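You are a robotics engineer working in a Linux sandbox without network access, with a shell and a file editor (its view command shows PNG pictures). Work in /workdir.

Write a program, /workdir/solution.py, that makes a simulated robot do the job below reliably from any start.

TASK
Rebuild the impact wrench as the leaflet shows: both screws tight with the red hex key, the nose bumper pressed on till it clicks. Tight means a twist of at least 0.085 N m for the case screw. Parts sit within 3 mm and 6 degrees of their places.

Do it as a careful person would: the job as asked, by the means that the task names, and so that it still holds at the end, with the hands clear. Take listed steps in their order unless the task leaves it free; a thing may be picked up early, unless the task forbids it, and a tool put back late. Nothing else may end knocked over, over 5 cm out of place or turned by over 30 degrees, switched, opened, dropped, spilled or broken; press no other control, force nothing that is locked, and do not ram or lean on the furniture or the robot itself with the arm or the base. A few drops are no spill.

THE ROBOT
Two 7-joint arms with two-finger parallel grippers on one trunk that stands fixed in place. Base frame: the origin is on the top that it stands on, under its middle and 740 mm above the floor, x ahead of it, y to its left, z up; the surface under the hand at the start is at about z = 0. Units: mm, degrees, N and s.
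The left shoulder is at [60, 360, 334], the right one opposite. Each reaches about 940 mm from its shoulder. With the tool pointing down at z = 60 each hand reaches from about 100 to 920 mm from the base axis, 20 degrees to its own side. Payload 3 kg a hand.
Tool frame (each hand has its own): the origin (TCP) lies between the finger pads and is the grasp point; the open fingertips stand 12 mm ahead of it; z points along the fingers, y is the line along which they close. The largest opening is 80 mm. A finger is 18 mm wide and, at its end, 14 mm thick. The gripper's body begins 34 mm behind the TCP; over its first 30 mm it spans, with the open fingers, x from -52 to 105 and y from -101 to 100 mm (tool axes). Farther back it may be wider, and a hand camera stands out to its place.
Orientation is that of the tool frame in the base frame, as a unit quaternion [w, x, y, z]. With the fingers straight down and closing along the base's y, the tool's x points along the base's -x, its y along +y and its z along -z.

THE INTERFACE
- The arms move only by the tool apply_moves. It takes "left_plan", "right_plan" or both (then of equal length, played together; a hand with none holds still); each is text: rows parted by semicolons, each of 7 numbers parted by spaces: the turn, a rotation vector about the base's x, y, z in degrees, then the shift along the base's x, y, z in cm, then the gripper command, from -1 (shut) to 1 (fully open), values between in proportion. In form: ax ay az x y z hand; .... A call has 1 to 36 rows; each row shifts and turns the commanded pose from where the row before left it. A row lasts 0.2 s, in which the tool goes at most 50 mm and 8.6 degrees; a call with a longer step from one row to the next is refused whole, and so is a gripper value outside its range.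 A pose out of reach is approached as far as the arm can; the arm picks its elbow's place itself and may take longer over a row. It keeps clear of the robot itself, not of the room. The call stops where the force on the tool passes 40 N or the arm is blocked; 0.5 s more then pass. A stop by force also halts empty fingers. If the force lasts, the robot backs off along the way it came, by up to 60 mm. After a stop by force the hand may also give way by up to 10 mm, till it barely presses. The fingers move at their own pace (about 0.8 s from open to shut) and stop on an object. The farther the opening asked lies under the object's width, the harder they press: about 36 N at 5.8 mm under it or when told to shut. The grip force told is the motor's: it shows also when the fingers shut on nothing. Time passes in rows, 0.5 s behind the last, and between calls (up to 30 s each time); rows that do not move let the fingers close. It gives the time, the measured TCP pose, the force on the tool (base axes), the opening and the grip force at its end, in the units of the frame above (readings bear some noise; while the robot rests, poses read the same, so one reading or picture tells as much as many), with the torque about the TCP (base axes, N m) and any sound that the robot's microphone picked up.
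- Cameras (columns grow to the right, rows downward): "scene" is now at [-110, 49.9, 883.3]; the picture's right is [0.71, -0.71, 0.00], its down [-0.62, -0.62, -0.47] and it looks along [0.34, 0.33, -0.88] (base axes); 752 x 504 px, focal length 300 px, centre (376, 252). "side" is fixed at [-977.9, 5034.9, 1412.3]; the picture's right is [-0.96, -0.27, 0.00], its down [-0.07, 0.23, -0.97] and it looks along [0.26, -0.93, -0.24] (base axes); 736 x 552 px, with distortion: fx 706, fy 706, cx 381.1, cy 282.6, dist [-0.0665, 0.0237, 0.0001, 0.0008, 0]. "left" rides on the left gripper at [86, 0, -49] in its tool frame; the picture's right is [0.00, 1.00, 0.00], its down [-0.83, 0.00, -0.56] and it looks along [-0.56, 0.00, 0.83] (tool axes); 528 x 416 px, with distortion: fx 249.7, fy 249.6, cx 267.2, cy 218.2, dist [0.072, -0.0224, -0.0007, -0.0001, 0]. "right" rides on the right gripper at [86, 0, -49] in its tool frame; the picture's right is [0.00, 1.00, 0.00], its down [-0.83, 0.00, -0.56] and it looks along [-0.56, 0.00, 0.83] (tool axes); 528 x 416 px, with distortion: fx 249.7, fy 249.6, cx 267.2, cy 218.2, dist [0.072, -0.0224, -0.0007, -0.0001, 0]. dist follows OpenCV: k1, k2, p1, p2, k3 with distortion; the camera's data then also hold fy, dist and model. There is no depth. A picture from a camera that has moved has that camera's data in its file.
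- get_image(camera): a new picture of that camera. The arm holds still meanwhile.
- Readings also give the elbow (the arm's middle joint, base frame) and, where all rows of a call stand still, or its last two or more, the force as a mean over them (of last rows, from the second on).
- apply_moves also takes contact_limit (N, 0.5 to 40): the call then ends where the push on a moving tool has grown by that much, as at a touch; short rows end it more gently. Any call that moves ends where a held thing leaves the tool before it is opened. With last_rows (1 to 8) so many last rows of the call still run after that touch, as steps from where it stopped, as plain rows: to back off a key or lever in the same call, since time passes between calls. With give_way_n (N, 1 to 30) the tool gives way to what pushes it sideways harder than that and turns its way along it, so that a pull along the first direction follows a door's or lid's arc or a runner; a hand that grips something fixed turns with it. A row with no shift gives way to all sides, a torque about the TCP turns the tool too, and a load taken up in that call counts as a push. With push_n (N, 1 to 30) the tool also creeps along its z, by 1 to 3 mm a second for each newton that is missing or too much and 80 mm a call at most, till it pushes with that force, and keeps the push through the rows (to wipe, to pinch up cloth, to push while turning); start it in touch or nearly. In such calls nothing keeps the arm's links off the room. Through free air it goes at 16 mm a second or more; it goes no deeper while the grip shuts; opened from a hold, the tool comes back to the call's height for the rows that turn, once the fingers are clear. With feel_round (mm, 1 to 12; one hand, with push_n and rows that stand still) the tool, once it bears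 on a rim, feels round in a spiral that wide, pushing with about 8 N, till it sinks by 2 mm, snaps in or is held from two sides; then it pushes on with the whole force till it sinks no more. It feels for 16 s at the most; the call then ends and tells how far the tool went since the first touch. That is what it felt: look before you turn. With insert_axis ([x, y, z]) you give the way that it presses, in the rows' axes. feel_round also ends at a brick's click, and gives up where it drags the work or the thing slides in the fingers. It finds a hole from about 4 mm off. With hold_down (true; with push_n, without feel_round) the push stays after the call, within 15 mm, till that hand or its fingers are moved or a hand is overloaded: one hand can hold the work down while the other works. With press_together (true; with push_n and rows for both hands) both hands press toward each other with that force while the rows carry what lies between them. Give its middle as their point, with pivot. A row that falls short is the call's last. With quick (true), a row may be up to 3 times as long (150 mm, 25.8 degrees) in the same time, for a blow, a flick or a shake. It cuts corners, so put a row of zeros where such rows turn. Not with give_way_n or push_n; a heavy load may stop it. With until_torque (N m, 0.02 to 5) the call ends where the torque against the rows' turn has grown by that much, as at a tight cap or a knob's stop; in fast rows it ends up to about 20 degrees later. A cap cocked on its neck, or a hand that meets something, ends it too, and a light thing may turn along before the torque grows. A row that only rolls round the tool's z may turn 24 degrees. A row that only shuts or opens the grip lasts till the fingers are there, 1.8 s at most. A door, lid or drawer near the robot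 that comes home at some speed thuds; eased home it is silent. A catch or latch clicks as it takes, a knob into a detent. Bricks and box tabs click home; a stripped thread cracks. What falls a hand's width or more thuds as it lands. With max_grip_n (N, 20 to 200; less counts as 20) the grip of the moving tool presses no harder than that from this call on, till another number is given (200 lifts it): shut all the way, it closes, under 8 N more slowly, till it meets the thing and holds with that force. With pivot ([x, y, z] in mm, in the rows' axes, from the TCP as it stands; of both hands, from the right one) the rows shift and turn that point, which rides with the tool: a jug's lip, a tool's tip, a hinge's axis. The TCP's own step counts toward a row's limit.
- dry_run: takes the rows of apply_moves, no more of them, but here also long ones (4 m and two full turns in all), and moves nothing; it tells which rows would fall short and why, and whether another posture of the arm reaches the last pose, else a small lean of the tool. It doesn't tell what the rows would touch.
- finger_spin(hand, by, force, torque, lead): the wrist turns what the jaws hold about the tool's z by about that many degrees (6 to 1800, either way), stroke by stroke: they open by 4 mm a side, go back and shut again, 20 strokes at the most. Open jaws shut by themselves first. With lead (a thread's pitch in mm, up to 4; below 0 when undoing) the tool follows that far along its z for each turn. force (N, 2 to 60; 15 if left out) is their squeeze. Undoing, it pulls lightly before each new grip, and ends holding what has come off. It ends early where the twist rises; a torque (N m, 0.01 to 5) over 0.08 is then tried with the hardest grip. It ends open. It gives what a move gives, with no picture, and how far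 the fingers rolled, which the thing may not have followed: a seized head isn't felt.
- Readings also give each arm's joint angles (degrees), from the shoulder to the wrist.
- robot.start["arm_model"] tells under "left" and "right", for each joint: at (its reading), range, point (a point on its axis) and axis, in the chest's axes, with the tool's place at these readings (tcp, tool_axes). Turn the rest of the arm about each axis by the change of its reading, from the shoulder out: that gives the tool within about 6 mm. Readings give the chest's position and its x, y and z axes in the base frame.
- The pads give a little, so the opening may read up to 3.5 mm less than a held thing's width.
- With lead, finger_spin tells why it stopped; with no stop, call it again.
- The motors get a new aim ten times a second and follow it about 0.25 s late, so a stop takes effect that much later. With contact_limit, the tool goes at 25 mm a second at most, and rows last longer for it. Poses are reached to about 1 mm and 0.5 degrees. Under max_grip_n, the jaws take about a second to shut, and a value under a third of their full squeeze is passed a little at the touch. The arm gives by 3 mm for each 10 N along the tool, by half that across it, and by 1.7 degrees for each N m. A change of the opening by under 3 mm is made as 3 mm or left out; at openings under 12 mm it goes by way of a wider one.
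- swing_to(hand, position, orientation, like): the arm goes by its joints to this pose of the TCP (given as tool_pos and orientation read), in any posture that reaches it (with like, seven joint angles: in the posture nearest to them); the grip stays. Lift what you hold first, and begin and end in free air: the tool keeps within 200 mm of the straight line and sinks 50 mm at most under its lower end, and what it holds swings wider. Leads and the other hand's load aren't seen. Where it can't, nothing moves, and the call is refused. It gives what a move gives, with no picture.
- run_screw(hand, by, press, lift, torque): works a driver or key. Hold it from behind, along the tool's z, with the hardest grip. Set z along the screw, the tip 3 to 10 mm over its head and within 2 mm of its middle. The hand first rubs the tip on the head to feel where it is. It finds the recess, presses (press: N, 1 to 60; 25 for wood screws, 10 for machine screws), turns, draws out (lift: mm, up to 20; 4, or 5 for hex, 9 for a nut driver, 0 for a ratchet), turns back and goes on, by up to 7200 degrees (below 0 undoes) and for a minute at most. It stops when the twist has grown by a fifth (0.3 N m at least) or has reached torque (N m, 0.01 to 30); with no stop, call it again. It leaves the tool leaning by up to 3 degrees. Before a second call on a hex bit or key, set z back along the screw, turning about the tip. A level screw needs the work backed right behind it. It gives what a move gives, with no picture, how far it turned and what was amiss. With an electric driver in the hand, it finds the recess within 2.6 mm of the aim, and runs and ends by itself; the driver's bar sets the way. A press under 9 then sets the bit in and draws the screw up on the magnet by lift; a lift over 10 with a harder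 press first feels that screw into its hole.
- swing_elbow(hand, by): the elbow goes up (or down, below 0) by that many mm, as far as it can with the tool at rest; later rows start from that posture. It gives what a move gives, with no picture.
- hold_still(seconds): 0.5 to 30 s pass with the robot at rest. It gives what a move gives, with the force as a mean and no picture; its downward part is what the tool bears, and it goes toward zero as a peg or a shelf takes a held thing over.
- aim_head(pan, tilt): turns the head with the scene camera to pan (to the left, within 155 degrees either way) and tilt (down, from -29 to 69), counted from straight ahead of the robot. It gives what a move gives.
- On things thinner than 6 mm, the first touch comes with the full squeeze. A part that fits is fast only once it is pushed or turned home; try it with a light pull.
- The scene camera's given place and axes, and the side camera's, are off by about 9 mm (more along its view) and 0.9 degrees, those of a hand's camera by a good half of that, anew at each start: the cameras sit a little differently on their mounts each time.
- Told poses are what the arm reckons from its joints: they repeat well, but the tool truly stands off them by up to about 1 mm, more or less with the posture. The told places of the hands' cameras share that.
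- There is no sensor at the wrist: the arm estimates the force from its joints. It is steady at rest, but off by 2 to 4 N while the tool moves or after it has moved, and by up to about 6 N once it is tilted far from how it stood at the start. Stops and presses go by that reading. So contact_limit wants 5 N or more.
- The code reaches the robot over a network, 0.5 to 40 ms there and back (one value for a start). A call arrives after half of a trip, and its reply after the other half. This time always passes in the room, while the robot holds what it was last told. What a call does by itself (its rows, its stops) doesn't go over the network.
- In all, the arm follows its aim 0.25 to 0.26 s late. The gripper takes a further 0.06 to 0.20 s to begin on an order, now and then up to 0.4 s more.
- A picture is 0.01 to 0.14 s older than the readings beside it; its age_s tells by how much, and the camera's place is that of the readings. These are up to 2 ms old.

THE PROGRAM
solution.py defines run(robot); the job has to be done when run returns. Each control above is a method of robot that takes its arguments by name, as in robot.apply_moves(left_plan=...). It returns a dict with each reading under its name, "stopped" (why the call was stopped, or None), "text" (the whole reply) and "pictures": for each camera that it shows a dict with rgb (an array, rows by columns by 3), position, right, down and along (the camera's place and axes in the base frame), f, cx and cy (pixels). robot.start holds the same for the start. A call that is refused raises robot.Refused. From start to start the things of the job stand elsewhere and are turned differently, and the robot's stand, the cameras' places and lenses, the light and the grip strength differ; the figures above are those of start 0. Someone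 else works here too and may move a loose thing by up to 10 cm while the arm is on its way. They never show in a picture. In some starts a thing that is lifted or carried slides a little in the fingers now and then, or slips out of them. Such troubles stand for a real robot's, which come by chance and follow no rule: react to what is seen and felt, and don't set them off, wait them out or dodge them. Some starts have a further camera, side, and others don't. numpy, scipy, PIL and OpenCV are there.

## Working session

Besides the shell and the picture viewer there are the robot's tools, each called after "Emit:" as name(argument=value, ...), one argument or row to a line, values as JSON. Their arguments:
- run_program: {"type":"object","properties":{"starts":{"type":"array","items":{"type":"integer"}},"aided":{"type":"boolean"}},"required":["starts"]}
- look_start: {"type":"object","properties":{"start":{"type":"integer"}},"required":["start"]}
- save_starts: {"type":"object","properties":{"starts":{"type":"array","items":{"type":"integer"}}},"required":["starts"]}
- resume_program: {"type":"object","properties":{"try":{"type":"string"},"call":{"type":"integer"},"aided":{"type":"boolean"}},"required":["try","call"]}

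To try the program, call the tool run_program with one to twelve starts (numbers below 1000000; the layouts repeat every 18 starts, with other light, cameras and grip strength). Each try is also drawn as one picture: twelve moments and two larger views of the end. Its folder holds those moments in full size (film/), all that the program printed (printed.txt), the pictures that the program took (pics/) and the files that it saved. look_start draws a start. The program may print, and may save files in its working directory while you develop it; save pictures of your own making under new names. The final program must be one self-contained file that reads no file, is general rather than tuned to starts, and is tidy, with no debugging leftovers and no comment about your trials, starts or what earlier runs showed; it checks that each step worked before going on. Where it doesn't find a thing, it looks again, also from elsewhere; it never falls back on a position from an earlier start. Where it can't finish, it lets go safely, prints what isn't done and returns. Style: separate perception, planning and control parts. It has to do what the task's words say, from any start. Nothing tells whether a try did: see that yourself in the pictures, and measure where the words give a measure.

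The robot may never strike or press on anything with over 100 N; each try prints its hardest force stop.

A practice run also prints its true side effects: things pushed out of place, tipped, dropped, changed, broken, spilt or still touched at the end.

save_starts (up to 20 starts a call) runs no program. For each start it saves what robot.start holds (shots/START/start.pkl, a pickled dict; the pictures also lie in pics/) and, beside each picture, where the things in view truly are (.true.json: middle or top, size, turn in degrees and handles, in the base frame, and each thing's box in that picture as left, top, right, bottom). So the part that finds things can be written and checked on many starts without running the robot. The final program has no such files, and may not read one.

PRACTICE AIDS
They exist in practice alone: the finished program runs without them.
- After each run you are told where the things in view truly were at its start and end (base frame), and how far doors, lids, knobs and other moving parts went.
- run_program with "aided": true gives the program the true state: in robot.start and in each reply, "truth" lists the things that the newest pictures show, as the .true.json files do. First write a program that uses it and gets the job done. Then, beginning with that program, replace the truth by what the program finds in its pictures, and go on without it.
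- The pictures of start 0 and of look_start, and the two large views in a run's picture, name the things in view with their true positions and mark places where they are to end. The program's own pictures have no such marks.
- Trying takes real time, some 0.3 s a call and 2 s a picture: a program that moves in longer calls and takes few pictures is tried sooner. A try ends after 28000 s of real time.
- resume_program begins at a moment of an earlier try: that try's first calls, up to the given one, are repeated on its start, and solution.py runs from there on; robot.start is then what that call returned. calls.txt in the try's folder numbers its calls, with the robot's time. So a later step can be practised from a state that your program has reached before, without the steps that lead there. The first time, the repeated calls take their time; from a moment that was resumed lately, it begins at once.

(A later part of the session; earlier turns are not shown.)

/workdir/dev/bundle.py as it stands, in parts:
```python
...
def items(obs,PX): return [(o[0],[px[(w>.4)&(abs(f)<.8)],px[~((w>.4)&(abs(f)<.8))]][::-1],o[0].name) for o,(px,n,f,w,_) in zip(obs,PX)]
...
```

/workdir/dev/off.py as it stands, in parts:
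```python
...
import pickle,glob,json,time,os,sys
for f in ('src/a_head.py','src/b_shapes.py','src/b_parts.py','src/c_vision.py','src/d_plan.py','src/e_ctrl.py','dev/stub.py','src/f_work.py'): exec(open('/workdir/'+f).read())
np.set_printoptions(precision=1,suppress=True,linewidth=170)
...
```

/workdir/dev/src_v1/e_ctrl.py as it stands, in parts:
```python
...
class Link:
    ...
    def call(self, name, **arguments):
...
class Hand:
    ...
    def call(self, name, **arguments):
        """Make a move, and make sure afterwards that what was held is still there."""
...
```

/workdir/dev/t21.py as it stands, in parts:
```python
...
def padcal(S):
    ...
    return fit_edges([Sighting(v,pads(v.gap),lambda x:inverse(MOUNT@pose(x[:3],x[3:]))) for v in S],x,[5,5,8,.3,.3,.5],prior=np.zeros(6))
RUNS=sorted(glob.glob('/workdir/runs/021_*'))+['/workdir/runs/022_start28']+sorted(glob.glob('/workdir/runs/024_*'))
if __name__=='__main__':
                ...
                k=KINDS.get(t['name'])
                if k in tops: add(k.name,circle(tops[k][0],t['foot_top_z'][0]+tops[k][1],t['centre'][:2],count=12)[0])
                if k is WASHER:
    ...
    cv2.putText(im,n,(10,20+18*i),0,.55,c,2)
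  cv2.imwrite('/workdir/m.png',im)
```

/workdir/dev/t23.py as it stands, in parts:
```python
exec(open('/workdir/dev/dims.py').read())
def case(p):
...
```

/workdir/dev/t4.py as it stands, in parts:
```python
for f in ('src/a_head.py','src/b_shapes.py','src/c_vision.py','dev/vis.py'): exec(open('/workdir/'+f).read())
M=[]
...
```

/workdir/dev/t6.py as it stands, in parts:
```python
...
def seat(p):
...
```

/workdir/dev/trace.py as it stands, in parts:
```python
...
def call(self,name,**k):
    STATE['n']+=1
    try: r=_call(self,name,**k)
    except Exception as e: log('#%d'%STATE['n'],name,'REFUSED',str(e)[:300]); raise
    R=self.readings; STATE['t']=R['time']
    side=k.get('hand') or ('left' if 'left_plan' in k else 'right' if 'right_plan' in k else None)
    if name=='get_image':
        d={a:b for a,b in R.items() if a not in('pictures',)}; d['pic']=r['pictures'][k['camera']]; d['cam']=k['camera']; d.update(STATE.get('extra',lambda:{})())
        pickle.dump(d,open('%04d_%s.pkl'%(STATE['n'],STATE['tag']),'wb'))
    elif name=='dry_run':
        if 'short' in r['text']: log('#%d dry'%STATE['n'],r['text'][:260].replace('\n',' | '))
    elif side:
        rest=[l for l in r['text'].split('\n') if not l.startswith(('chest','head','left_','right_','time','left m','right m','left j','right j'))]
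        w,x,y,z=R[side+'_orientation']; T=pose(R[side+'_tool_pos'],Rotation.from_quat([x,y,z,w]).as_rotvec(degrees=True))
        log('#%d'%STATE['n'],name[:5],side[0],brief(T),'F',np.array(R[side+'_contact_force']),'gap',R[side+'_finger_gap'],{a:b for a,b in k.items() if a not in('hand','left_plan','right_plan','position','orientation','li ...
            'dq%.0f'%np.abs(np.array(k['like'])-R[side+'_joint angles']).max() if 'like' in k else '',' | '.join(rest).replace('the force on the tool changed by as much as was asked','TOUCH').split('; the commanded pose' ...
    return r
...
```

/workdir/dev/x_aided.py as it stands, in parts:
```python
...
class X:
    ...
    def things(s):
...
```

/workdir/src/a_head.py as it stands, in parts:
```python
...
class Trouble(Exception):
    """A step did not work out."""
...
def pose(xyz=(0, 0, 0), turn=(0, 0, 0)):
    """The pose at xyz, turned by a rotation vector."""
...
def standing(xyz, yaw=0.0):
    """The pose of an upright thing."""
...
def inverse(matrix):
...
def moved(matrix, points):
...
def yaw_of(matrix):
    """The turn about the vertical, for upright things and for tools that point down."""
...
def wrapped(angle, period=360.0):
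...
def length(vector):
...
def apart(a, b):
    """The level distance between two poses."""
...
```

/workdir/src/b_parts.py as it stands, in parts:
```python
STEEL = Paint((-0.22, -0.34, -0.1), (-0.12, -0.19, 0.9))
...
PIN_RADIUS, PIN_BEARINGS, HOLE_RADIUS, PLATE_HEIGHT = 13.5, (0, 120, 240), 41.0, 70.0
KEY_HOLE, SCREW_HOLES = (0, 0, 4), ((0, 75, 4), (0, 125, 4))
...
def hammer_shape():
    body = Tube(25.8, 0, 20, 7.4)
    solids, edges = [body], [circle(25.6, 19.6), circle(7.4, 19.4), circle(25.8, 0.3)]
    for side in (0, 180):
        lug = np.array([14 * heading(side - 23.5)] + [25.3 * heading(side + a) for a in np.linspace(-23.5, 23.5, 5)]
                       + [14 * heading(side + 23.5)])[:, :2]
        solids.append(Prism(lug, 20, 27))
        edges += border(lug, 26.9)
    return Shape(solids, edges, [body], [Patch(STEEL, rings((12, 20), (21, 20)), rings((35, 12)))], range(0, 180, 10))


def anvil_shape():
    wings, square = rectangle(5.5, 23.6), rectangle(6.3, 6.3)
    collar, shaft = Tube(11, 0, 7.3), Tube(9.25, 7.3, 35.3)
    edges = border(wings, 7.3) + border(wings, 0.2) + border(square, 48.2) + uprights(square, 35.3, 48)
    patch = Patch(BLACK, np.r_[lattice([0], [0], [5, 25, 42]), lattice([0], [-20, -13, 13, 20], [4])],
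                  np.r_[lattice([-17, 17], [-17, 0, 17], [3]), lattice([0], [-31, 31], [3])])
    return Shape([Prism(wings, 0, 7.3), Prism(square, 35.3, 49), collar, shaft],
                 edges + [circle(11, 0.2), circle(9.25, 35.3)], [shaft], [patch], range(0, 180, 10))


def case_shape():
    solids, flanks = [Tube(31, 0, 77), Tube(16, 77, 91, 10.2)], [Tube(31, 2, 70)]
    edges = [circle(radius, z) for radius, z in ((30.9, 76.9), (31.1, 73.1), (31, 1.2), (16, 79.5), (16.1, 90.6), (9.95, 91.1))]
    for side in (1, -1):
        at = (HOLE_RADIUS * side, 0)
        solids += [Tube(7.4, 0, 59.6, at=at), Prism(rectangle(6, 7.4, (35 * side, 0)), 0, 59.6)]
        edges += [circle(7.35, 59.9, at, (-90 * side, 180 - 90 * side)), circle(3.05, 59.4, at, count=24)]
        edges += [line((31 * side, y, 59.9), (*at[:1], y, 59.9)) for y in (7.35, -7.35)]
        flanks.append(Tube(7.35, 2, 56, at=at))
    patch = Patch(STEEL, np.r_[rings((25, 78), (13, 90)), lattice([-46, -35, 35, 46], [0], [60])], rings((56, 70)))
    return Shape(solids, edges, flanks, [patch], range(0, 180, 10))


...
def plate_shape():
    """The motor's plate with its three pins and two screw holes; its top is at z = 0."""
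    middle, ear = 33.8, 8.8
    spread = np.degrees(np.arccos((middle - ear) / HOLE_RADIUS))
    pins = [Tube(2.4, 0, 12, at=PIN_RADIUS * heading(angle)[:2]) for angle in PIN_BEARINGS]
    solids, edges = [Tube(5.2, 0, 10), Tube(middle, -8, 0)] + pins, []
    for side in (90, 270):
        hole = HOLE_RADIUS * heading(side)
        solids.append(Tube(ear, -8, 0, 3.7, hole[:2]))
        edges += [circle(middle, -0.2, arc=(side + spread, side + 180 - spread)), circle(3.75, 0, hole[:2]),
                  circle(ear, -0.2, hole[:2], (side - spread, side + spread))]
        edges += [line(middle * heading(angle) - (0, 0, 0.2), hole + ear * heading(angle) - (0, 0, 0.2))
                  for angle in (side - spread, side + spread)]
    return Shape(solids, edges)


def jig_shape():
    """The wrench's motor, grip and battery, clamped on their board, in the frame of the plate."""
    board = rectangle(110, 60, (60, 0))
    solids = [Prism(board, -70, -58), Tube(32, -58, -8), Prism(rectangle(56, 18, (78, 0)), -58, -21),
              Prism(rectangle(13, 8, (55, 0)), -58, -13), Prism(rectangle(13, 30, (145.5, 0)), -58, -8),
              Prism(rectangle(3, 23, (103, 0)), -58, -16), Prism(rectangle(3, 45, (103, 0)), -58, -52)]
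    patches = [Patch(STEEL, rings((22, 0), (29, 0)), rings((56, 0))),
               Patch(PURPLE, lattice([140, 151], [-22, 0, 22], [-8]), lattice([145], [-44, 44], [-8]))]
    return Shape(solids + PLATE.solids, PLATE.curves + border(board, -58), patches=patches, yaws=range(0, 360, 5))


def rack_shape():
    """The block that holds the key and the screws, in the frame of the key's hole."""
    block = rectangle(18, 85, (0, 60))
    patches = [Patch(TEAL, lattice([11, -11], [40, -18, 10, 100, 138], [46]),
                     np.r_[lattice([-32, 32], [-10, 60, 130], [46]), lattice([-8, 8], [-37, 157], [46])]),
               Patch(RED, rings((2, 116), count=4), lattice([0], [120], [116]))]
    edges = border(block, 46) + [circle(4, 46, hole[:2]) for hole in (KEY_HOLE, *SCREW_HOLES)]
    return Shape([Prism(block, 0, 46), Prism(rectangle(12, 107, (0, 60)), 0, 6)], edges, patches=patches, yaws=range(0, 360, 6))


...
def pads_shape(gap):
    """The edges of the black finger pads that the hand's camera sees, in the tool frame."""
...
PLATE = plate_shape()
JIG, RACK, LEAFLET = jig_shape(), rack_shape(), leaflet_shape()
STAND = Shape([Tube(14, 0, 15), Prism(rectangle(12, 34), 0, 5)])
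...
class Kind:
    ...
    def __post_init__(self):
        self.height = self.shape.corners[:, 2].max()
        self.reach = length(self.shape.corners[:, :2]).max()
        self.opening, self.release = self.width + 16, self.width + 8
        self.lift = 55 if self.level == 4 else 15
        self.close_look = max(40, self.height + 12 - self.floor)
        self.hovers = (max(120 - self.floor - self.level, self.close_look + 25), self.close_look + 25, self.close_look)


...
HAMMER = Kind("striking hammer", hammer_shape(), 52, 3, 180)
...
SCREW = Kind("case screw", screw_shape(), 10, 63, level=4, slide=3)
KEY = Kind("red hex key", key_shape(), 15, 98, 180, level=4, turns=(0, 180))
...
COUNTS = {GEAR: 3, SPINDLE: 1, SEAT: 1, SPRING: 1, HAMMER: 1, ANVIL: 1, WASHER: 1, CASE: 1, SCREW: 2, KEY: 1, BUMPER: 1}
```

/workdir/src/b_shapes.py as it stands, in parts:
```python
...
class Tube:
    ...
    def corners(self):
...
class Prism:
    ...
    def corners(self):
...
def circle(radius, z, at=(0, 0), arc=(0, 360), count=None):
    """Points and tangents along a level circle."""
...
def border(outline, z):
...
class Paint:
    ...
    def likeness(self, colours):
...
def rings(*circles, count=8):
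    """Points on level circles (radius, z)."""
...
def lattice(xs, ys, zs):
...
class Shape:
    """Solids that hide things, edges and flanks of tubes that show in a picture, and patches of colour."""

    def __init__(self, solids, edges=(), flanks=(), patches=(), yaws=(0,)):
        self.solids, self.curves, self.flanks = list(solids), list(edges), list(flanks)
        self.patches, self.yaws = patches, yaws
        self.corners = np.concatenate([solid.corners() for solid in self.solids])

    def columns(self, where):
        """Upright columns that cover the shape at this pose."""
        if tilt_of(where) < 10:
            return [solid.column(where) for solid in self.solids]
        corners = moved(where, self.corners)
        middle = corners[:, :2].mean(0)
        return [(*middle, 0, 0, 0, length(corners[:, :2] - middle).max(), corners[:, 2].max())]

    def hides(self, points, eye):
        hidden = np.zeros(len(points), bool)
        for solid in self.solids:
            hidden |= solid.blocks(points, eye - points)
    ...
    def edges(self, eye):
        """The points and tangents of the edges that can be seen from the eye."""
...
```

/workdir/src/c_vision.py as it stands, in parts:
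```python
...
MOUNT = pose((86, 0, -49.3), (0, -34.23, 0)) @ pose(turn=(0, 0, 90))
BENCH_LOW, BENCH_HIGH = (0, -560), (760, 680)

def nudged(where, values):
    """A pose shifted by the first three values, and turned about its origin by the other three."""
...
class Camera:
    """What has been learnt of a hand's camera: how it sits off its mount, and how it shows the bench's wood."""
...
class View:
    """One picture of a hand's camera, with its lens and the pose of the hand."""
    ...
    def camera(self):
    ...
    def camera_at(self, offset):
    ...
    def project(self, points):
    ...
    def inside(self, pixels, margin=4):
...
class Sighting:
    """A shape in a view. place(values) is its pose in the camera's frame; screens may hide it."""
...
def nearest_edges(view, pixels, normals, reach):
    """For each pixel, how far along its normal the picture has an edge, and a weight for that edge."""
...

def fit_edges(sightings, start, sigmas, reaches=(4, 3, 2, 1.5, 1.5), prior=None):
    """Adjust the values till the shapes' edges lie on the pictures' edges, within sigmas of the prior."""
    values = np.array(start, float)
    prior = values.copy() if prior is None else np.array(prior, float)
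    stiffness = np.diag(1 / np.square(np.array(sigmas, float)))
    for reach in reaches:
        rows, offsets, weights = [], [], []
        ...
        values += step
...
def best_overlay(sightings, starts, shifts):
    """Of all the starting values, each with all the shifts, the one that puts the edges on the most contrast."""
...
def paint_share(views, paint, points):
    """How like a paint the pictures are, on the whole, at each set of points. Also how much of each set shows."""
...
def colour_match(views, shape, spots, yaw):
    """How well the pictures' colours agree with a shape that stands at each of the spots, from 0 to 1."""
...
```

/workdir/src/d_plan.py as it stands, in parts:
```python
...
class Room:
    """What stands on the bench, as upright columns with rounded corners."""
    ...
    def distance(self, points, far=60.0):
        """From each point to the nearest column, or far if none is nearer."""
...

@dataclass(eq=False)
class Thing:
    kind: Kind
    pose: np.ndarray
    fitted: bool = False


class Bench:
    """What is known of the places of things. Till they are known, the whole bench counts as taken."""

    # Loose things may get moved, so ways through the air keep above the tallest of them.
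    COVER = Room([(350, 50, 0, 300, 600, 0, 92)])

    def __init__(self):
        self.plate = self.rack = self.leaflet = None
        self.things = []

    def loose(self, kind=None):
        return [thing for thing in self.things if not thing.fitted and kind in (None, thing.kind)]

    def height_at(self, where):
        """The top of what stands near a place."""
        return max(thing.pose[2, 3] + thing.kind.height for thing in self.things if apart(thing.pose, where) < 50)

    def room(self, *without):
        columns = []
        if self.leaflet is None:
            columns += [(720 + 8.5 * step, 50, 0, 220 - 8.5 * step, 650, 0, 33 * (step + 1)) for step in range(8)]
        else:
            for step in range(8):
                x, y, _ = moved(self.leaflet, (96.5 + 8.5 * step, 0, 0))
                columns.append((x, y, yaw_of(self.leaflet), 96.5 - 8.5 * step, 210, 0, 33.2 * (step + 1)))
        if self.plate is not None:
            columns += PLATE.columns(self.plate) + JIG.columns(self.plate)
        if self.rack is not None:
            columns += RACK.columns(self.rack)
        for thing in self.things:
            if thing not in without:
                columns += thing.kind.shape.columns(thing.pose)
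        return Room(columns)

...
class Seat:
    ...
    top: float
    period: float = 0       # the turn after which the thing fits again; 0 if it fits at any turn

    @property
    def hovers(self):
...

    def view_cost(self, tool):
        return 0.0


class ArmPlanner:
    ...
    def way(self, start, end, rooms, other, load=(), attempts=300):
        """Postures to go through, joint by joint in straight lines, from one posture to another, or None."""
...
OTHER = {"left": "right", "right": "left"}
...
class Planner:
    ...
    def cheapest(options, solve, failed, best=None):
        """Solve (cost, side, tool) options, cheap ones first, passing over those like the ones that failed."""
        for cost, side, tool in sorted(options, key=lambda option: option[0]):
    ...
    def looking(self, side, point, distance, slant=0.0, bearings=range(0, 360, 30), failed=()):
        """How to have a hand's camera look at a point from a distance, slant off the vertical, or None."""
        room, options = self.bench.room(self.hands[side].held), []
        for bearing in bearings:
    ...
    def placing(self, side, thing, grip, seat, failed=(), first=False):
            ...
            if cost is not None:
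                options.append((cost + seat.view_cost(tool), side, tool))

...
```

```bash
cd /workdir; cat >> src/c_vision.py <<'E'


def likely_poses(views, shape, level, count):
    """The upright poses on a level at which the pictures' colours are most like a shape's."""
    spots = lattice(*(np.arange(low, high, 3.0) for low, high in zip(BENCH_LOW, BENCH_HIGH)), [level])
    first = shape.patches[0]
    spots = spots[paint_share(views, first.paint, spots[:, None] + first.inside[:1])[0] > 0.25]
    if not len(spots):
        return []
    matches = np.array([colour_match(views, shape, spots, yaw) for yaw in shape.yaws])
    yaws, matches = np.array(shape.yaws)[matches.argmax(0)], matches.max(0)
    poses = []
    while len(poses) < count and matches.max() > 0.2:
        best = matches.argmax()
        poses.append(standing(spots[best], yaws[best]))
        matches[length(spots - spots[best]) < 15] = 0
    return poses


def square(half, step):
    """Level shifts that cover a square."""
    ticks = np.arange(-half, half + 0.01, step)
    return lattice(ticks, ticks, [0])


def measure(views, shape, guess, screens, span, turns=(0,), rise=0.01, tilt=0.01):
    """The pose near a guess at which a shape fits the pictures best, and how well its edges match there.

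    It is looked for within span sideways, at each of the turns; rise and tilt tell how far else it may be off.
    """
    sightings = [Sighting(view, shape, lambda values, view=view: inverse(view.camera) @ nudged(guess, values),
                          view.screens + screens) for view in views]
    start = best_overlay(sightings, [(0, 0, 0, 0, 0, turn) for turn in turns], square(span, max(0.8, span / 10)))
    spin = 5 if len(shape.yaws) > 1 or shape is PLATE else 0.01
    fit = fit_edges(sightings, start, (span, span, rise, tilt, tilt, spin), (3, 2, 1.5, 1.5))
    return nudged(guess, fit.values), fit.match * min(1, fit.count / 25)


def best_views(views, point, count=3):
    """The views that show a point nearest."""
    showing = [view for view in views if view.likeness(STEEL, point)[1] and view.inside(view.project(point), 15)]
    return sorted(showing, key=lambda view: length(view.camera[:3, 3] - point))[:count]
E
cat > dev/vis.py <<'E'
import pickle,glob,json,time,os,sys
def load(f,cams=None):
    f=sorted(glob.glob(f))[0]; d=pickle.load(open(f,'rb')); h=d['cam']
    v=View(d['pic'],cams[h] if cams else Camera(),d.get(h+'_finger_gap',79.9)); v.name=os.path.basename(f)[:-4]; v.d=d; return v
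def overlay(items,out='/workdir/m.png',sc=4,cols=3,pad=12,cell=None):
    """items: (view, [pixel arrays], label)"""
    ims=[]
    for v,pxs,label in items:
        P=np.concatenate(pxs) if len(pxs) and sum(map(len,pxs)) else np.array([[0,0],v.size-1.])
        lo=np.clip(P.min(0)-pad,0,v.size-20).astype(int); hi=np.clip(P.max(0)+pad,lo+20,v.size).astype(int)
        k=sc if cell is None else cell/max(hi-lo)
        im=v.rgb[lo[1]:hi[1],lo[0]:hi[0],::-1]; im=(255*(im/255)**0.75).astype(np.uint8)
        im=cv2.resize(im,None,fx=k,fy=k,interpolation=cv2.INTER_CUBIC)
        for j,px in enumerate(pxs):
            for p in (px-lo+0.5)*k-0.5: cv2.circle(im,tuple(int(c) for c in np.round(p*8)),8,[(0,0,255),(0,255,0),(255,255,0),(255,0,255)][j%4],-1,cv2.LINE_AA,3)
        if v.size[0]==528: im=np.ascontiguousarray(im[::-1,::-1])
        cv2.putText(im,label,(3,14),0,.45,(0,255,255)); ims.append(im)
    H=max(i.shape[0] for i in ims);W=max(i.shape[1] for i in ims); cols=min(cols,len(ims))
    M=np.zeros((H*((len(ims)+cols-1)//cols),W*cols,3),np.uint8)
    for k,i in enumerate(ims): M[(k//cols)*H:(k//cols)*H+i.shape[0],(k%cols)*W:(k%cols)*W+i.shape[1]]=i
    cv2.imwrite(out,M)
def drawn(v,shape,where,screens=()):
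    pts,px,n=Sighting(v,shape,lambda x:inverse(v.camera)@where,v.screens[:1]+list(screens)).edges([]); o,w=nearest_edges(v,px,n,1.5); g=(w>.4)&(abs(o)<.8); return [px[~g],px[g]]
np.set_printoptions(precision=2,suppress=True,linewidth=170)
RUNS=sorted(glob.glob('/workdir/runs/021_*'))+['/workdir/runs/022_start28']+sorted(glob.glob('/workdir/runs/024_*'))
E
cat > dev/pre.py <<'E'
for f in ('src/a_head.py','src/b_shapes.py','src/b_parts.py','src/c_vision.py','src/c_eyes.py','src/d_plan.py','dev/vis.py'): exec(open('/workdir/'+f).read())
KINDS={k.name:k for k in COUNTS}
def tpose(t): return standing((*t['centre'][:2],t['foot_top_z'][0]),t['yaw'] if KINDS[t['name']].period else 0)
def truths(V):
    T={}
    for v in V:
        for t in v.d.get('truth',[]):
            if not any(length(np.subtract(t['centre'],o['centre']))<5 for o in T.setdefault(t['name'],[])): T[t['name']].append(t)
    return T
E
touch src/c_eyes.py
cat > dev/t24.py <<'E'
exec(open('/workdir/dev/pre.py').read())
cal=pickle.load(open('/workdir/dev/padcal.pkl','rb')); cal.update(pickle.load(open('/workdir/dev/mounts.pkl','rb')))
out={}
for r in RUNS[int(sys.argv[1]):int(sys.argv[2])]:
    cams={s:Camera() for s in OTHER}
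    for s in cams: cams[s].offset=cal[r[-2:]+s[0]]
    V=[load(f,cams) for f in sorted(glob.glob(r+'/*survey.pkl'))[:8]]; T=truths(V); y0=T['thrust washer'][0]['centre'][1]+125; t0=time.time(); print(r[-2:],'y0',y0)
    lf=T['leaflet'][0]; lf=standing((*lf['centre'][:2],0),lf['yaw']+90)@pose((-96.5,0,0))
    fixed=[(JIG,pose((285,y0,70))),(RACK,pose((225,y0-310,0))),(LEAFLET,lf)]
    for n,(S,W) in zip(('jig','rack','leaf'),fixed):
        t1=time.time(); P=likely_poses(V,S,W[2,3],3); row=[]
        for p in P:
            m=0
            if S.curves: p,m=measure(best_views(V,p[:3,3]),S,p,[],6,(-3,0,3))
            row.append('(%.0f %.0f y%.1f c%.2f e%.2f)'%(*(p-W)[:2,3],wrapped(yaw_of(p)-yaw_of(W)),colour_match(V,S,p[None,:3,3],yaw_of(p))[0],m))
        print('  ',n,'%.1fs'%(time.time()-t1),*row)
    for k,cnt in COUNTS.items():
        t1=time.time(); row=[]
        for p in likely_poses(V,k.shape,k.level,cnt+3):
            B=best_views(V,p[:3,3]+(0,0,k.height))
            if not B: continue
            p,m=measure(B,k.shape,p,fixed[:2],4,range(0,180,10) if k is HAMMER else (-10,-5,0,5,10) if k.period else (0,)); c=colour_match(V,k.shape,p[None,:3,3],yaw_of(p))[0]
            W=min((tpose(t) for t in T[k.name]),key=lambda w:apart(w,p)); d=apart(W,p)
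            row.append(('[%.1f y%.0f c%.2f e%.2f]'%(d,wrapped(yaw_of(p)-yaw_of(W),180),c,m)) if d<6 else '(%.0f,%.0f c%.2f e%.2f)'%(*p[:2,3],c,m)); out.setdefault(k.name,[]).append((r[-2:],d,c,m,*p[:2,3],y0))
        if len(sys.argv)>3: print('  ',k.name[-8:],'%.1fs'%(time.time()-t1),*row)
    print('   time %.1f'%(time.time()-t0))
pickle.dump(out,open('/workdir/dev/det%s.pkl'%sys.argv[1],'wb'))
E
python3 dev/t24.py 10 13 v
```

```text
29 y0 200.0
   jig 25.8s (0 -1 y-0.1 c0.88 e0.75) (-3 -8 y4.4 c0.82 e0.30) (3 6 y-5.1 c0.85 e0.30)
   rack 1.7s (0 0 y0.2 c0.90 e0.59) (-0 0 y0.1 c0.90 e0.59) (-19 1 y-8.3 c0.76 e0.29)
   leaf 16.4s (4 5 y-2.0 c0.95 e0.00) (34 5 y-10.0 c0.70 e0.00) (7 -10 y2.0 c0.63 e0.00)
   net gear 0.3s [0.8 y0 c1.00 e0.76] [0.7 y-0 c1.00 e0.74] [0.9 y0 c0.93 e0.89] (534,191 c0.12 e0.32) (447,235 c0.21 e0.00)
    spindle 0.4s [0.6 y0 c0.89 e0.69] (3,33 c0.46 e0.17) (240,496 c0.69 e0.44) (6,-82 c0.46 e0.16)
   ing seat 0.4s [0.5 y-0 c0.86 e0.75] (518,168 c0.23 e0.26)
   r spring 0.3s [0.6 y0 c1.00 e0.77] (439,392 c0.08 e0.24) (418,407 c0.15 e0.17)
   g hammer 5.2s [0.9 y-1 c0.96 e0.60] (614,17 c0.25 e0.30) (529,-14 c0.39 e0.22) (65,-425 c0.46 e0.26)
   ve anvil 1.3s [0.5 y-0 c0.78 e0.73] (191,-558 c0.20 e0.28) (478,-470 c0.52 e0.26)
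   t washer 0.3s [0.7 y0 c0.98 e0.88] (266,62 c0.15 e0.23) (266,87 c0.18 e0.19)
   mer case 5.2s [0.1 y0 c0.97 e0.63] (289,198 c0.82 e0.26) (532,-33 c0.69 e0.17) (535,-20 c0.59 e0.22)
   se screw 0.3s (520,424 c0.30 e0.38) [0.3 y-0 c0.90 e0.64] [0.4 y-0 c0.83 e0.64] (206,-531 c0.70 e0.63) (544,204 c0.51 e0.42)
    hex key 0.4s [1.9 y-0 c0.92 e0.58] (238,-110 c0.60 e0.27) (216,-109 c0.63 e0.37) (197,-109 c0.46 e0.37)
   e bumper 0.3s [0.5 y-0 c0.74 e0.76] (179,-556 c0.34 e0.23) (479,-477 c0.05 e0.22) (470,-477 c0.09 e0.25)
   time 58.3
30 y0 0.0
   jig 11.7s (0 -1 y-0.1 c0.94 e0.68) (-2 4 y-2.8 c0.93 e0.33) (-4 -9 y3.9 c0.90 e0.27)
   rack 1.4s (-0 -0 y0.0 c0.81 e0.64) (-0 -0 y-0.0 c0.84 e0.63) (-22 3 y-16.6 c0.63 e0.28)
   leaf 11.0s (3 6 y-1.0 c0.95 e0.00) (12 -6 y1.0 c0.79 e0.00) (-6 -6 y3.0 c0.72 e0.00)
   net gear 0.4s [1.1 y0 c1.00 e0.73] [0.5 y0 c1.00 e0.77] [1.4 y0 c0.98 e0.72] (597,27 c0.47 e0.35) (606,22 c0.31 e0.35) (582,45 c0.16 e0.44)
    spindle 0.6s [0.3 y0 c0.88 e0.76] (3,40 c0.35 e0.19) (380,232 c0.48 e0.37) (206,-90 c0.38 e0.22)
   ing seat 0.3s [0.8 y0 c0.94 e0.70] (590,195 c0.23 e0.41)
   r spring 0.3s [0.2 y-0 c0.94 e0.65]
   g hammer 3.1s [1.2 y2 c0.94 e0.55] (567,-168 c0.46 e0.19)
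   ve anvil 1.3s [1.1 y0 c0.79 e0.62] (241,-326 c0.54 e0.32)
   t washer 0.4s [0.3 y0 c1.00 e0.76] (266,-139 c0.15 e0.23) (267,-111 c0.16 e0.20) (575,22 c-0.01 e0.24)
   mer case 3.0s (286,-2 c0.87 e0.27) [0.7 y-0 c0.93 e0.55] (556,98 c0.71 e0.21) (561,107 c0.61 e0.22)
   se screw 0.3s [0.3 y0 c0.87 e0.61] [0.4 y-0 c0.82 e0.66] (286,-0 c0.70 e0.57)
    hex key 0.4s [1.3 y0 c1.00 e0.59] (235,-310 c0.66 e0.46) (213,-310 c0.68 e0.39) (196,-309 c0.46 e0.35)
   e bumper 0.4s [0.3 y-0 c0.90 e0.69] (590,-148 c0.15 e0.34) (209,-77 c0.30 e0.25) (3,-0 c0.14 e0.23)
   time 34.7
31 y0 -100.0
   jig 16.9s (-0 -0 y0.0 c0.85 e0.69) (7 -9 y0.9 c0.55 e0.28) (264 -73 y146.0 c0.39 e0.19)
   rack 1.8s (0 0 y0.1 c0.91 e0.64) (0 0 y0.1 c0.91 e0.64) (-21 3 y-16.5 c0.68 e0.27)
   leaf 14.2s (4 -0 y1.0 c0.96 e0.00) (16 -9 y3.0 c0.71 e0.00) (76 6 y23.0 c0.70 e0.00)
   net gear 0.4s [0.4 y0 c1.00 e0.83] [0.7 y0 c0.99 e0.85] [0.3 y0 c0.97 e0.84] (561,-108 c0.16 e0.20) (555,-85 c0.28 e0.32)
    spindle 0.5s [0.5 y0 c0.87 e0.68] (455,-359 c0.40 e0.31) (168,-177 c0.71 e0.36) (3,35 c0.46 e0.17)
   ing seat 0.4s [0.3 y0 c1.00 e0.76] (459,-385 c0.50 e0.27)
   r spring 0.3s [0.4 y0 c0.97 e0.67] (356,265 c-0.04 e0.16)
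   g hammer 3.8s [0.6 y-1 c0.94 e0.66] (548,-201 c0.66 e0.24)
   ve anvil 1.9s [0.3 y-1 c0.82 e0.66]
   t washer 0.5s [0.1 y0 c1.00 e0.84] (267,-240 c0.18 e0.22) (270,-210 c0.19 e0.17) (283,-243 c-0.02 e0.21)
   mer case 4.4s (542,-309 c0.76 e0.17) [0.1 y-0 c0.91 e0.62] (287,-104 c0.82 e0.20) (290,-88 c0.75 e0.23)
   se screw 0.3s [0.6 y0 c0.90 e0.58] [1.0 y0 c0.83 e0.57] (171,539 c0.36 e0.26) (156,571 c-0.19 e0.38)
    hex key 0.4s [1.6 y-0 c1.00 e0.51] (211,-410 c0.68 e0.25) (241,-410 c0.62 e0.25) (197,-413 c0.49 e0.15)
   e bumper 0.4s [0.8 y-0 c0.96 e0.60] (113,588 c0.09 e0.17) (683,549 c0.16 e0.12) (575,549 c0.24 e0.13)
   time 46.2
```

```bash
cd /workdir; python3 - <<'E'
s=open('src/b_shapes.py').read()
s=s.replace('''    """Solids that hide things, edges and flanks of tubes that show in a picture, and patches of colour."""

    def __init__(self, solids, edges=(), flanks=(), patches=(), yaws=(0,)):
        self.solids, self.curves, self.flanks = list(solids), list(edges), list(flanks)
        self.patches, self.yaws = patches, yaws
        self.corners = np.concatenate([solid.corners() for solid in self.solids])
''','''    """Solids that hide things, edges and flanks of tubes that show in a picture, and patches of colour.

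    The colours are tried at each of the yaws, and then the edges at each of the turns from the best yaw.
    """

    def __init__(self, solids, edges=(), flanks=(), patches=(), yaws=(0,), turns=(0,)):
        self.solids, self.curves, self.flanks = list(solids), list(edges), list(flanks)
        self.patches, self.yaws, self.turns = patches, yaws, turns
        self.corners = np.concatenate([solid.corners() for solid in self.solids])
        self.reach = length(self.corners[:, :2]).max()
''')
open('src/b_shapes.py','w').write(s)
s=open('src/b_parts.py').read()
s=s.replace("rings((35, 12)))], range(0, 180, 10))","rings((35, 12)))],\n                 turns=range(-90, 90, 10))")
s=s.replace("[shaft], [patch], range(0, 180, 10))","[shaft], [patch], range(0, 180, 12), (-10, -5, 0, 5, 10))")
s=s.replace("np.r_[rings((25, 78), (13, 90)), lattice([-46, -35, 35, 46], [0], [60])], rings((56, 70)))\n    return Shape(solids, edges, flanks, [patch], range(0, 180, 10))","rings((25, 78), (13, 90)), rings((50, 75)))\n    return Shape(solids, edges, flanks, [patch], turns=range(-90, 90, 6))")
s=s.replace("[patch],\n                 range(0, 180, 10))","[patch],\n                 range(0, 180, 10), (-6, -3, 0, 3, 6))")
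s=s.replace("    return Shape(solids, edges)\n\n\ndef jig","    return Shape(solids, edges, turns=(-1, 0, 1))\n\n\ndef jig")
s=s.replace("    return Shape(solids + PLATE.solids, PLATE.curves + border(board, -58), patches=patches, yaws=range(0, 360, 5))","    return Shape(solids + PLATE.solids, PLATE.curves + border(board, -58), [], patches, range(0, 360, 8), range(-8, 9, 2))")
s=s.replace("lattice([11, -11], [40, -18, 10, 100, 138], [46])","lattice([11, -11], [10, -18, 40, 100, 138], [46])")
s=s.replace("edges, patches=patches, yaws=range(0, 360, 6))","edges, [], patches,\n                 range(0, 360, 6), range(-4, 5, 2))")
s=s.replace("        self.reach = length(self.shape.corners[:, :2]).max()\n","        self.reach = self.shape.reach\n")
open('src/b_parts.py','w').write(s)
s=open('src/c_vision.py').read()
a=s.index('def likely_poses'); b=s.index('    first = shape.patches[0]')
s=s[:a]+'''def likely_poses(views, shape, level, count, area=BENCH):
    """The upright poses on a level at which the pictures' colours are most like a shape's."""
    step = np.clip(shape.reach / 8, 3, 7)
    spots = lattice(*(np.arange(low, high, step) for low, high in area.T), [level])
'''+s[b:]
s=s.replace("BENCH_LOW, BENCH_HIGH = (0, -560), (760, 680)","BENCH = np.array([(0, -560), (760, 680)])")
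s=s.replace("matches[length(spots - spots[best]) < 15] = 0","matches[length(spots - spots[best]) < max(15, 0.8 * shape.reach)] = 0")
s=s.replace('''    spin = 5 if len(shape.yaws) > 1 or shape is PLATE else 0.01
''','''    spin = 5 if len(shape.turns) > 1 else 0.01
''')
s=s.replace("fit = fit_edges(sightings, start, (span, span, rise, tilt, tilt, spin), (3, 2, 1.5, 1.5))","fit = fit_edges(sightings, start, (span, span, rise, tilt, tilt, spin))")
s=s.replace("def fit_edges(sightings, start, sigmas, reaches=(4, 3, 2, 1.5, 1.5), prior=None):","def fit_edges(sightings, start, sigmas, prior=None, reaches=(3, 2, 1.5, 1.5)):")
open('src/c_vision.py','w').write(s)
s=open('src/d_plan.py').read()
a=s.index('@dataclass(eq=False)\nclass Thing'); b=s.index('@dataclass\nclass Seat')
s=s[:a]+'''@dataclass(eq=False)
class Thing:
    kind: Kind
    pose: np.ndarray
    fitted: bool = False


class Bench:
    """What is known of the places of things. A thing that a hand holds is not among them."""

    # Loose things may get moved, so ways through the air keep above the tallest of them.
    COVER = Room([(350, 50, 0, 300, 600, 0, 92)])
    FAR_SIDE = [(720 + 8.5 * step, 50, 0, 220 - 8.5 * step, 650, 0, 33 * (step + 1)) for step in range(8)]

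    def __init__(self):
        self.fixtures = {}
        self.things = []

    @property
    def plate(self):
        return self.fixtures[JIG]

    def loose(self, kind=None):
        return [thing for thing in self.things if not thing.fitted and kind in (None, thing.kind)]

    def height_at(self, where):
        """The top of what stands near a place."""
        return max([thing.pose[2, 3] + thing.kind.height for thing in self.things if apart(thing.pose, where) < 50], default=0)

    def shapes(self, *without):
        """The shapes and poses of all that stands on the bench."""
        return [*self.fixtures.items(), *((thing.kind.shape, thing.pose) for thing in self.things if thing not in without)]

    def screens(self, where, *without):
        """The shapes and poses of what may hide a place from a hand's camera."""
        return [(shape, at) for shape, at in self.shapes(*without) if apart(at, where) < shape.reach + 90 and shape is not LEAFLET]

    def room(self, *without):
        """All that is in the way. Till the leaflet is found, the whole far side of the bench counts as taken."""
        columns = [column for shape, where in self.shapes(*without) for column in shape.columns(where)]
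        return Room(columns + ([] if LEAFLET in self.fixtures else self.FAR_SIDE))


'''+s[b:]
s=s.replace('''
    def view_cost(self, tool):
        return 0.0
''','').replace("cost + seat.view_cost(tool), side","cost, side")
s=s.replace('''    period: float = 0       # the turn after which the thing fits again; 0 if it fits at any turn
''','''    period: float = 0       # the turn after which the thing fits again; 0 if it fits at any turn
    landmark: tuple = None  # the shape and the pose of what the seat is on
''')
s=s.replace("room, options = self.bench.room(self.hands[side].held), []","room, options = self.bench.room(), []")
open('src/d_plan.py','w').write(s)
E
cat > src/c_eyes.py <<'E'


class Eyes:
    """Takes pictures with the hands' cameras, and keeps what is known of the bench up to date."""

    SURE = 0.33

    def __init__(self, link, bench):
        self.link, self.bench = link, bench
        self.cameras = {"left": Camera(), "right": Camera()}

    def look(self, hand):
        picture = self.link.call("get_image", camera=hand.side)["pictures"][hand.side]
        return View(picture, self.cameras[hand.side], hand.gap)

    @staticmethod
    def pads(view):
        return Sighting(view, pads_shape(view.gap), lambda values: inverse(view.camera_at(values)) @ view.tool)

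    def place_camera(self, views):
        """Find where a camera sits from where it shows the finger pads."""
        ticks = np.arange(-12, 12.1, 0.8)
        start = best_overlay([self.pads(views[0])], [(0, 0, 0, 0, 0, roll) for roll in (-1, 0, 1)],
                             lattice(ticks, ticks, np.arange(-20, 20)))
        fit = fit_edges([self.pads(view) for view in views], start, (5, 5, 8, 0.3, 0.3, 0.5), np.zeros(6), (4, 3, 2, 1.5, 1.5))
        if fit.match < 0.6:
            raise Trouble("a hand's camera does not show its fingers")
        views[0].source.offset = fit.values

    def true_camera(self, views):
        """Find how a camera is turned from pictures of the plate, taken all round one upright axis."""
        camera, plate = views[0].source, self.bench.plate
        seen = [measure([view], PLATE, plate, [], 7, (-2, 0, 2))[0] for view in views]

        def sighting(view):
            return Sighting(view, PLATE, lambda values: inverse(view.camera_at(values)) @ nudged(plate, values[6:]), view.screens)

        sightings = [sighting(view) for view in views] + [self.pads(views[0])]
        sigmas, prior = (5, 5, 8, 0.6, 0.6, 0.6, 5, 5, 0.4, 0.01, 0.01, 2), np.zeros(12)
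        start = np.r_[camera.offset, np.mean([where[:3, 3] for where in seen], 0) - plate[:3, 3], 0, 0, 0]
        fit = fit_edges(sightings, start, sigmas, prior, (6, 5, 4, 3, 2, 1.5, 1.5))
        if fit.match < 0.5:
            return False
        camera.offset = fit.values[:6]
        self.bench.fixtures[JIG] = nudged(plate, fit.values[6:] * (1, 1, 0, 0, 0, 1))
        return True

    def find_fixtures(self, views):
        """Find the jig, the rack and the leaflet. Whether all three are known now."""
        for shape, level in ((JIG, PLATE_HEIGHT), (RACK, 0), (LEAFLET, 0)):
            for guess in likely_poses(views, shape, level, 3):
                where, match = guess, 1
                if shape.curves:
                    where, match = measure(best_views(views, guess[:3, 3]), shape, guess, [], 8, shape.turns)
                if match > 0.4 and colour_match(views, shape, where[None, :3, 3], yaw_of(where))[0] > 0.55:
                    self.bench.fixtures[shape] = where
                    break
        return all(shape in self.bench.fixtures for shape in (JIG, RACK, LEAFLET))

    def judge(self, views, kind, guess, span, turns, *without):
        """The pose near a guess at which a part stands, and how sure that is, from 0 to 1."""
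        near = best_views(views, moved(guess, (0, 0, kind.height)))
        if not near:
            return guess, 0.0
        where, match = measure(near, kind.shape, guess, self.bench.screens(guess, *without), span, turns)
        return where, match * colour_match(views, kind.shape, where[None, :3, 3], yaw_of(where))[0]

    def guesses(self, views, kind, area):
        """The poses at which parts of a kind may stand."""
        poses = likely_poses(views, kind.shape, kind.level, COUNTS[kind] + 3, area)
        if kind in (SCREW, KEY):
            holes = moved(self.bench.fixtures[RACK], SCREW_HOLES if kind is SCREW else [KEY_HOLE])
            return [standing(hole, yaw_of(min(poses, key=lambda where: length(where[:3, 3] - hole))))
                    for hole in holes if poses]
        fixtures = Room([column for shape, where in self.bench.fixtures.items() if shape is not STAND
                         for column in shape.columns(where)])
        return [where for where in poses if fixtures.distance(where[:3, 3] + (0, 0, 1)) > 3]

    def is_gone(self, views, thing):
        """Whether the pictures show the place of a thing, and show it empty."""
        top = moved(thing.pose, thing.kind.shape.patches[0].inside)
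        screens = self.bench.screens(thing.pose, thing)
        showing = [view for view in views if view.likeness(STEEL, top)[1].all() and not any(
            shape.hides(moved(inverse(where), top), moved(inverse(where), view.camera[:3, 3])).any() for shape, where in screens)]
        return bool(showing) and paint_share(showing, thing.kind.shape.patches[0].paint, top)[0] < 0.2

    def take_stock(self, views, area=BENCH):
        """Forget the loose parts that are not where they were, and add those that stand in new places."""
        bench, found = self.bench, []
        bench.things = [thing for thing in bench.things if thing.fitted or not self.is_gone(views, thing)]
        for kind, count in COUNTS.items():
            if sum(thing.fitted and thing.kind is kind for thing in bench.things) < count:
                for guess in self.guesses(views, kind, area):
                    if all(apart(guess, thing.pose) > 8 for thing in bench.things):
                        found.append((*self.judge(views, kind, guess, 5, kind.shape.turns), kind))
        for where, merit, kind in sorted(found, key=lambda entry: -entry[1]):
            if merit > self.SURE and all(apart(where, thing.pose) > 0.5 * (kind.width + thing.kind.width) - 2 for thing in bench.things):
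                bench.things.append(Thing(kind, where))

    def find(self, hand, thing, others=False):
        """Look where a loose thing is, and at the others round it if asked. Whether it is still there."""
        view = self.look(hand)
        where, merit = self.judge([view], thing.kind, thing.pose, 5, (-5, 0, 5) if thing.kind.period else (0,), thing)
        if merit > 0.25:
            thing.pose = where
        else:
            self.bench.things.remove(thing)
        if others or thing not in self.bench.things:
            self.take_stock([view], thing.pose[:2, 3] + [[-150], [150]])
        return thing in self.bench.things

    def correct_grip(self, view, hand):
        """Find how the held thing lies between the fingers."""
        kind, held = hand.held.kind, inverse(hand.grip)
        sighting = Sighting(view, kind.shape, lambda values: inverse(view.camera) @ view.tool @ pose(values[:3], values[3:]) @ held,
                            view.screens + self.bench.screens(view.tool))
        sigmas, rest = (1.0, 0.4, 0.5, 0.5, 1.5, 1.0 if kind.period else 0.01), np.zeros(6)
        fit = fit_edges([sighting], rest, sigmas)
        if fit.match < 0.5:
            start = best_overlay([sighting], [(0, 0, 0, 0, tilt, 0) for tilt in range(-12, 13, 3)],
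                                 lattice(np.arange(-6, 6.1, 0.75), [0], np.arange(-3, 10.1, 0.75)))
            slid = fit_edges([sighting], start, np.multiply(sigmas, (3, 1, 6, 1, 3, 1)), rest)
            fit = slid if slid.match > fit.match + 0.12 else fit
        if fit.match > 0.3:
            hand.grip = inverse(pose(fit.values[:3], fit.values[3:]) @ held)
        return fit

    def drift(self, view, landmark, screens):
        """The small move from where a landmark was thought to be to where this view shows it."""
        shape, where = landmark
        others = [(thing.kind.shape, thing.pose) for thing in self.bench.things if thing.fitted and thing.kind.shape is not shape]
        seen, match = measure([view], shape, where, screens + others, 3, (-1, 0, 1))
        return seen @ inverse(where) if match > 0.3 else np.eye(4)

    def aim(self, hand, goal, landmark):
        """The pose of the tool that puts the held thing at its goal."""
        view = self.look(hand)
        self.correct_grip(view, hand)
        if landmark:
            goal = self.drift(view, landmark, [(hand.held.kind.shape, view.tool @ inverse(hand.grip))]) @ goal
        return goal @ hand.grip
E
cat > dev/t25.py <<'E'
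exec(open('/workdir/dev/pre.py').read())
cal=pickle.load(open('/workdir/dev/padcal.pkl','rb')); cal.update(pickle.load(open('/workdir/dev/mounts.pkl','rb')))
for r in RUNS[int(sys.argv[1]):int(sys.argv[2])]:
    E=Eyes(None,Bench()); V=[load(f,E.cameras) for f in sorted(glob.glob(r+'/*survey.pkl'))[:8]]; T=truths(V); y0=T['thrust washer'][0]['centre'][1]+125; t0=time.time()
    for s in OTHER: E.place_camera([v for v in V if v.d['cam']==s])
    t1=time.time(); ok=E.find_fixtures(V); t2=time.time()
    lf=T['leaflet'][0]; lf=standing((*lf['centre'][:2],0),lf['yaw']+90)@pose((-96.5,0,0))
    print(r[-2:],ok,*['(%.0f %.0f y%.1f)'%(*(E.bench.fixtures[S]-W)[:2,3],wrapped(yaw_of(E.bench.fixtures[S])-yaw_of(W))) for S,W in [(JIG,pose((285,y0,70))),(RACK,pose((225,y0-310,0))),(LEAFLET,lf)] if S in E.bench.fixtures],end=' ')
    J=[]; j=E.judge; E.judge=lambda v,k,*a:(J.append((k,)+j(v,k,*a)),J[-1][1:])[1]
    E.take_stock(V); d=lambda k,p:min(apart(tpose(t),p) for t in T[k.name]); dy=lambda k,p:abs(wrapped(yaw_of(p)-T[k.name][0]['yaw'],180))*bool(k.period)
    print('t %.0f %.0f %.0f'%(t1-t0,t2-t1,time.time()-t2),'n',len(E.bench.things),'err %.1f yaw %.0f'%(max(d(t.kind,t.pose) for t in E.bench.things),max(dy(t.kind,t.pose) for t in E.bench.things)),
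      'true',[(k.name[-5:],round(float(m),2)) for k,p,m in sorted(J,key=lambda a:a[2]) if d(k,p)<8][:2],'false',[(k.name[-5:],round(float(m),2),int(p[0,3]),int(p[1,3])) for k,p,m in sorted(J,key=lambda a:-a[2]) if d(k,p)>=8][:2],flush=True)
E
export OMP_NUM_THREADS=1 OPENBLAS_NUM_THREADS=1; python3 dev/t25.py 0 9 > /tmp/a.txt 2>&1 & python3 dev/t25.py 9 18 > /tmp/b.txt 2>&1; wait; cat /tmp/a.txt /tmp/b.txt
```

```text
18 True (1 -2 y-0.1) (1 -1 y0.2) (-2 -4 y1.0) t 3 7 6 n 14 err 2.5 yaw 1 true [('x key', 0.44), ('umper', 0.49)] false [(' case', 0.14, 242, -553), ('ammer', 0.07, 300, 499)]
19 True (-1 -0 y-0.2) (-3 -0 y-0.3) (1 -1 y1.0) t 2 6 7 n 13 err 6.7 yaw 1 true [(' case', 0.32), (' gear', 0.36)] false [('anvil', 0.29, 136, 573), ('indle', 0.18, 392, -230)]
21 True (-0 1 y0.3) (-0 1 y0.1) (3 10 y0.0) t 3 6 6 n 14 err 2.2 yaw 1 true [('screw', 0.49), ('screw', 0.52)] false [(' seat', 0.11, 115, 81), (' case', 0.1, 110, -408)]
22 True (-0 -0 y-0.0) (0 0 y-0.0) (-2 4 y-1.0) t 2 6 5 n 14 err 1.0 yaw 2 true [('screw', 0.48), (' gear', 0.5)] false [(' case', 0.12, 94, -311), ('anvil', 0.11, 47, -2)]
23 True (-2 0 y0.2) (-2 -0 y0.0) (-1 2 y0.0) t 3 6 6 n 14 err 3.1 yaw 3 true [('umper', 0.35), ('ammer', 0.39)] false [('anvil', 0.27, 134, 577), ('indle', 0.05, 2, -54)]
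24 True (-1 -0 y0.3) (-1 0 y0.1) (-3 4 y-1.0) t 3 6 6 n 14 err 1.7 yaw 0 true [('screw', 0.46), ('pring', 0.51)] false [('ammer', 0.3, 111, -10), ('indle', 0.29, 433, 150)]
25 True (-0 -1 y-0.1) (-2 -0 y-0.2) (-2 -3 y0.0) t 3 5 6 n 14 err 2.6 yaw 2 true [('screw', 0.45), ('umper', 0.47)] false [('anvil', 0.1, 43, -5), (' case', 0.09, 75, -318)]
26 True (1 -1 y0.1) (-1 -1 y0.1) (3 2 y-2.0) t 3 6 5 n 14 err 2.2 yaw 2 true [('anvil', 0.37), ('screw', 0.37)] false [(' case', 0.1, 562, 99), ('umper', 0.05, 195, 220)]
27 True (-0 -0 y-0.1) (0 0 y-0.1) (0 -4 y-1.0) t 2 6 6 n 14 err 1.4 yaw 1 true [('screw', 0.36), ('indle', 0.46)] false [('anvil', 0.29, 140, 576), ('anvil', 0.22, 596, 568)]
28 True (-0 0 y0.3) (0 1 y0.3) (0 -1 y-1.0) t 3 6 7 n 15 err 471.6 yaw 16 true [('x key', 0.43), (' case', 0.47)] false [('anvil', 0.33, 135, 580), ('indle', 0.19, 435, -233)]
29 False (-2 -0 y-0.0) (1 5 y-2.0) t 2 7 8 n 14 err 2.3 yaw 1 true [('umper', 0.34), ('ammer', 0.4)] false [(' case', 0.18, 287, 189), ('anvil', 0.17, 195, -551)]
30 True (1 -0 y-0.1) (-0 -0 y-0.2) (-1 6 y1.0) t 2 5 6 n 14 err 2.9 yaw 1 true [('screw', 0.44), ('anvil', 0.46)] false [(' case', 0.16, 544, 100), ('indle', 0.16, 380, 231)]
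31 True (-1 1 y0.1) (-1 1 y0.2) (1 2 y1.0) t 3 7 6 n 14 err 2.2 yaw 1 true [('screw', 0.46), ('x key', 0.46)] false [('indle', 0.13, 458, -363), ('anvil', 0.12, 584, 563)]
32 True (-0 0 y0.2) (1 -0 y0.1) (1 1 y0.0) t 3 6 5 n 14 err 1.0 yaw 1 true [('screw', 0.47), ('screw', 0.5)] false [(' case', 0.12, 526, 287), ('indle', 0.06, 9, -68)]
33 True (-1 1 y0.1) (0 0 y0.1) (-4 7 y0.0) t 3 6 6 n 14 err 2.3 yaw 0 true [('indle', 0.46), ('ammer', 0.51)] false [(' case', 0.15, 537, -256), ('indle', 0.09, 502, 132)]
34 True (-0 1 y0.1) (-0 1 y0.1) (-2 4 y-2.0) t 2 5 6 n 14 err 1.7 yaw 2 true [('x key', 0.49), ('umper', 0.5)] false [('anvil', 0.19, 446, 133), ('ammer', 0.12, 82, -33)]
35 True (-1 -0 y-0.3) (0 0 y-0.0) (5 -3 y1.0) t 2 6 7 n 14 err 2.4 yaw 2 true [('umper', 0.43), ('x key', 0.45)] false [('anvil', 0.31, 140, 575), ('anvil', 0.16, 579, 567)]
```

```bash
cd /workdir; cat > dev/t26.py <<'E'
exec(open('/workdir/dev/pre.py').read())
it=[]
for i in (1,10):
    r=RUNS[i]; E=Eyes(None,Bench()); V=[load(f,E.cameras) for f in sorted(glob.glob(r+'/*survey.pkl'))[:8]]; T=truths(V)
    for s in OTHER: E.place_camera([v for v in V if v.d['cam']==s])
    if i==10:
        for g in likely_poses(V,JIG,70,3):
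            B=best_views(V,g[:3,3]); w,m=measure(B,JIG,g,[],8,JIG.turns); print(g[:3,3],yaw_of(g),w[:3,3],yaw_of(w),m,colour_match(V,JIG,w[None,:3,3],yaw_of(w)))
    else:
        E.find_fixtures(V); E.take_stock(V)
        for t in E.bench.things: print(t.kind.name,t.pose[:3,3],min(apart(tpose(x),t.pose) for x in T[t.kind.name]))
        for v in V: it.append((v,[np.concatenate([np.concatenate(drawn(v,s,w)) for s,w in E.bench.shapes() if s.curves]),np.array([[0,0],[527,415]])],v.name))
overlay(it,sc=.95,cols=4)
E
python3 dev/t26.py
```

```text
planet gear [318.55  34.33   0.  ] 2.704929448925215
square drive anvil [428.14 112.04   0.  ] 2.959770679871429
planet gear [339.15 282.84   0.  ] 3.5773300395166308
spring seat [262.79 206.21  -0.  ] 2.161582216421256
hammer spring [165.67  53.39  -0.  ] 1.4611110884226655
thrust washer [ 288.04 -226.24   12.  ] 2.320723584492975
ring gear spindle [250.08  35.4   -0.  ] 2.9422158524606328
striking hammer [ 391.97 -226.57    0.  ] 2.104264341667071
red hex key [ 223.22 -410.25    4.  ] 1.7952794990486516
case screw [ 226.31 -285.36    4.  ] 1.3549928312187918
case screw [ 225.45 -334.64    4.  ] 0.577957461208182
nose bumper [ 374.13 -334.4     0.  ] 2.3354936911466098
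planet gear [459.64  51.02  -0.  ] 6.657786804450931
[287. 189.  70.] -0.0 [285.76 196.71  70.  ] 1.6140476078133486 0.3567397651351986 [0.86]
[574. 203.  70.] -176.00000000000003 [567.9  198.07  70.  ] -168.9122450057993 0.24989131401941858 [0.25]
[518.  70.  70.] 128.0 [521.85  77.46  70.  ] 126.19254556508722 0.3412269779717661 [0.54]
```

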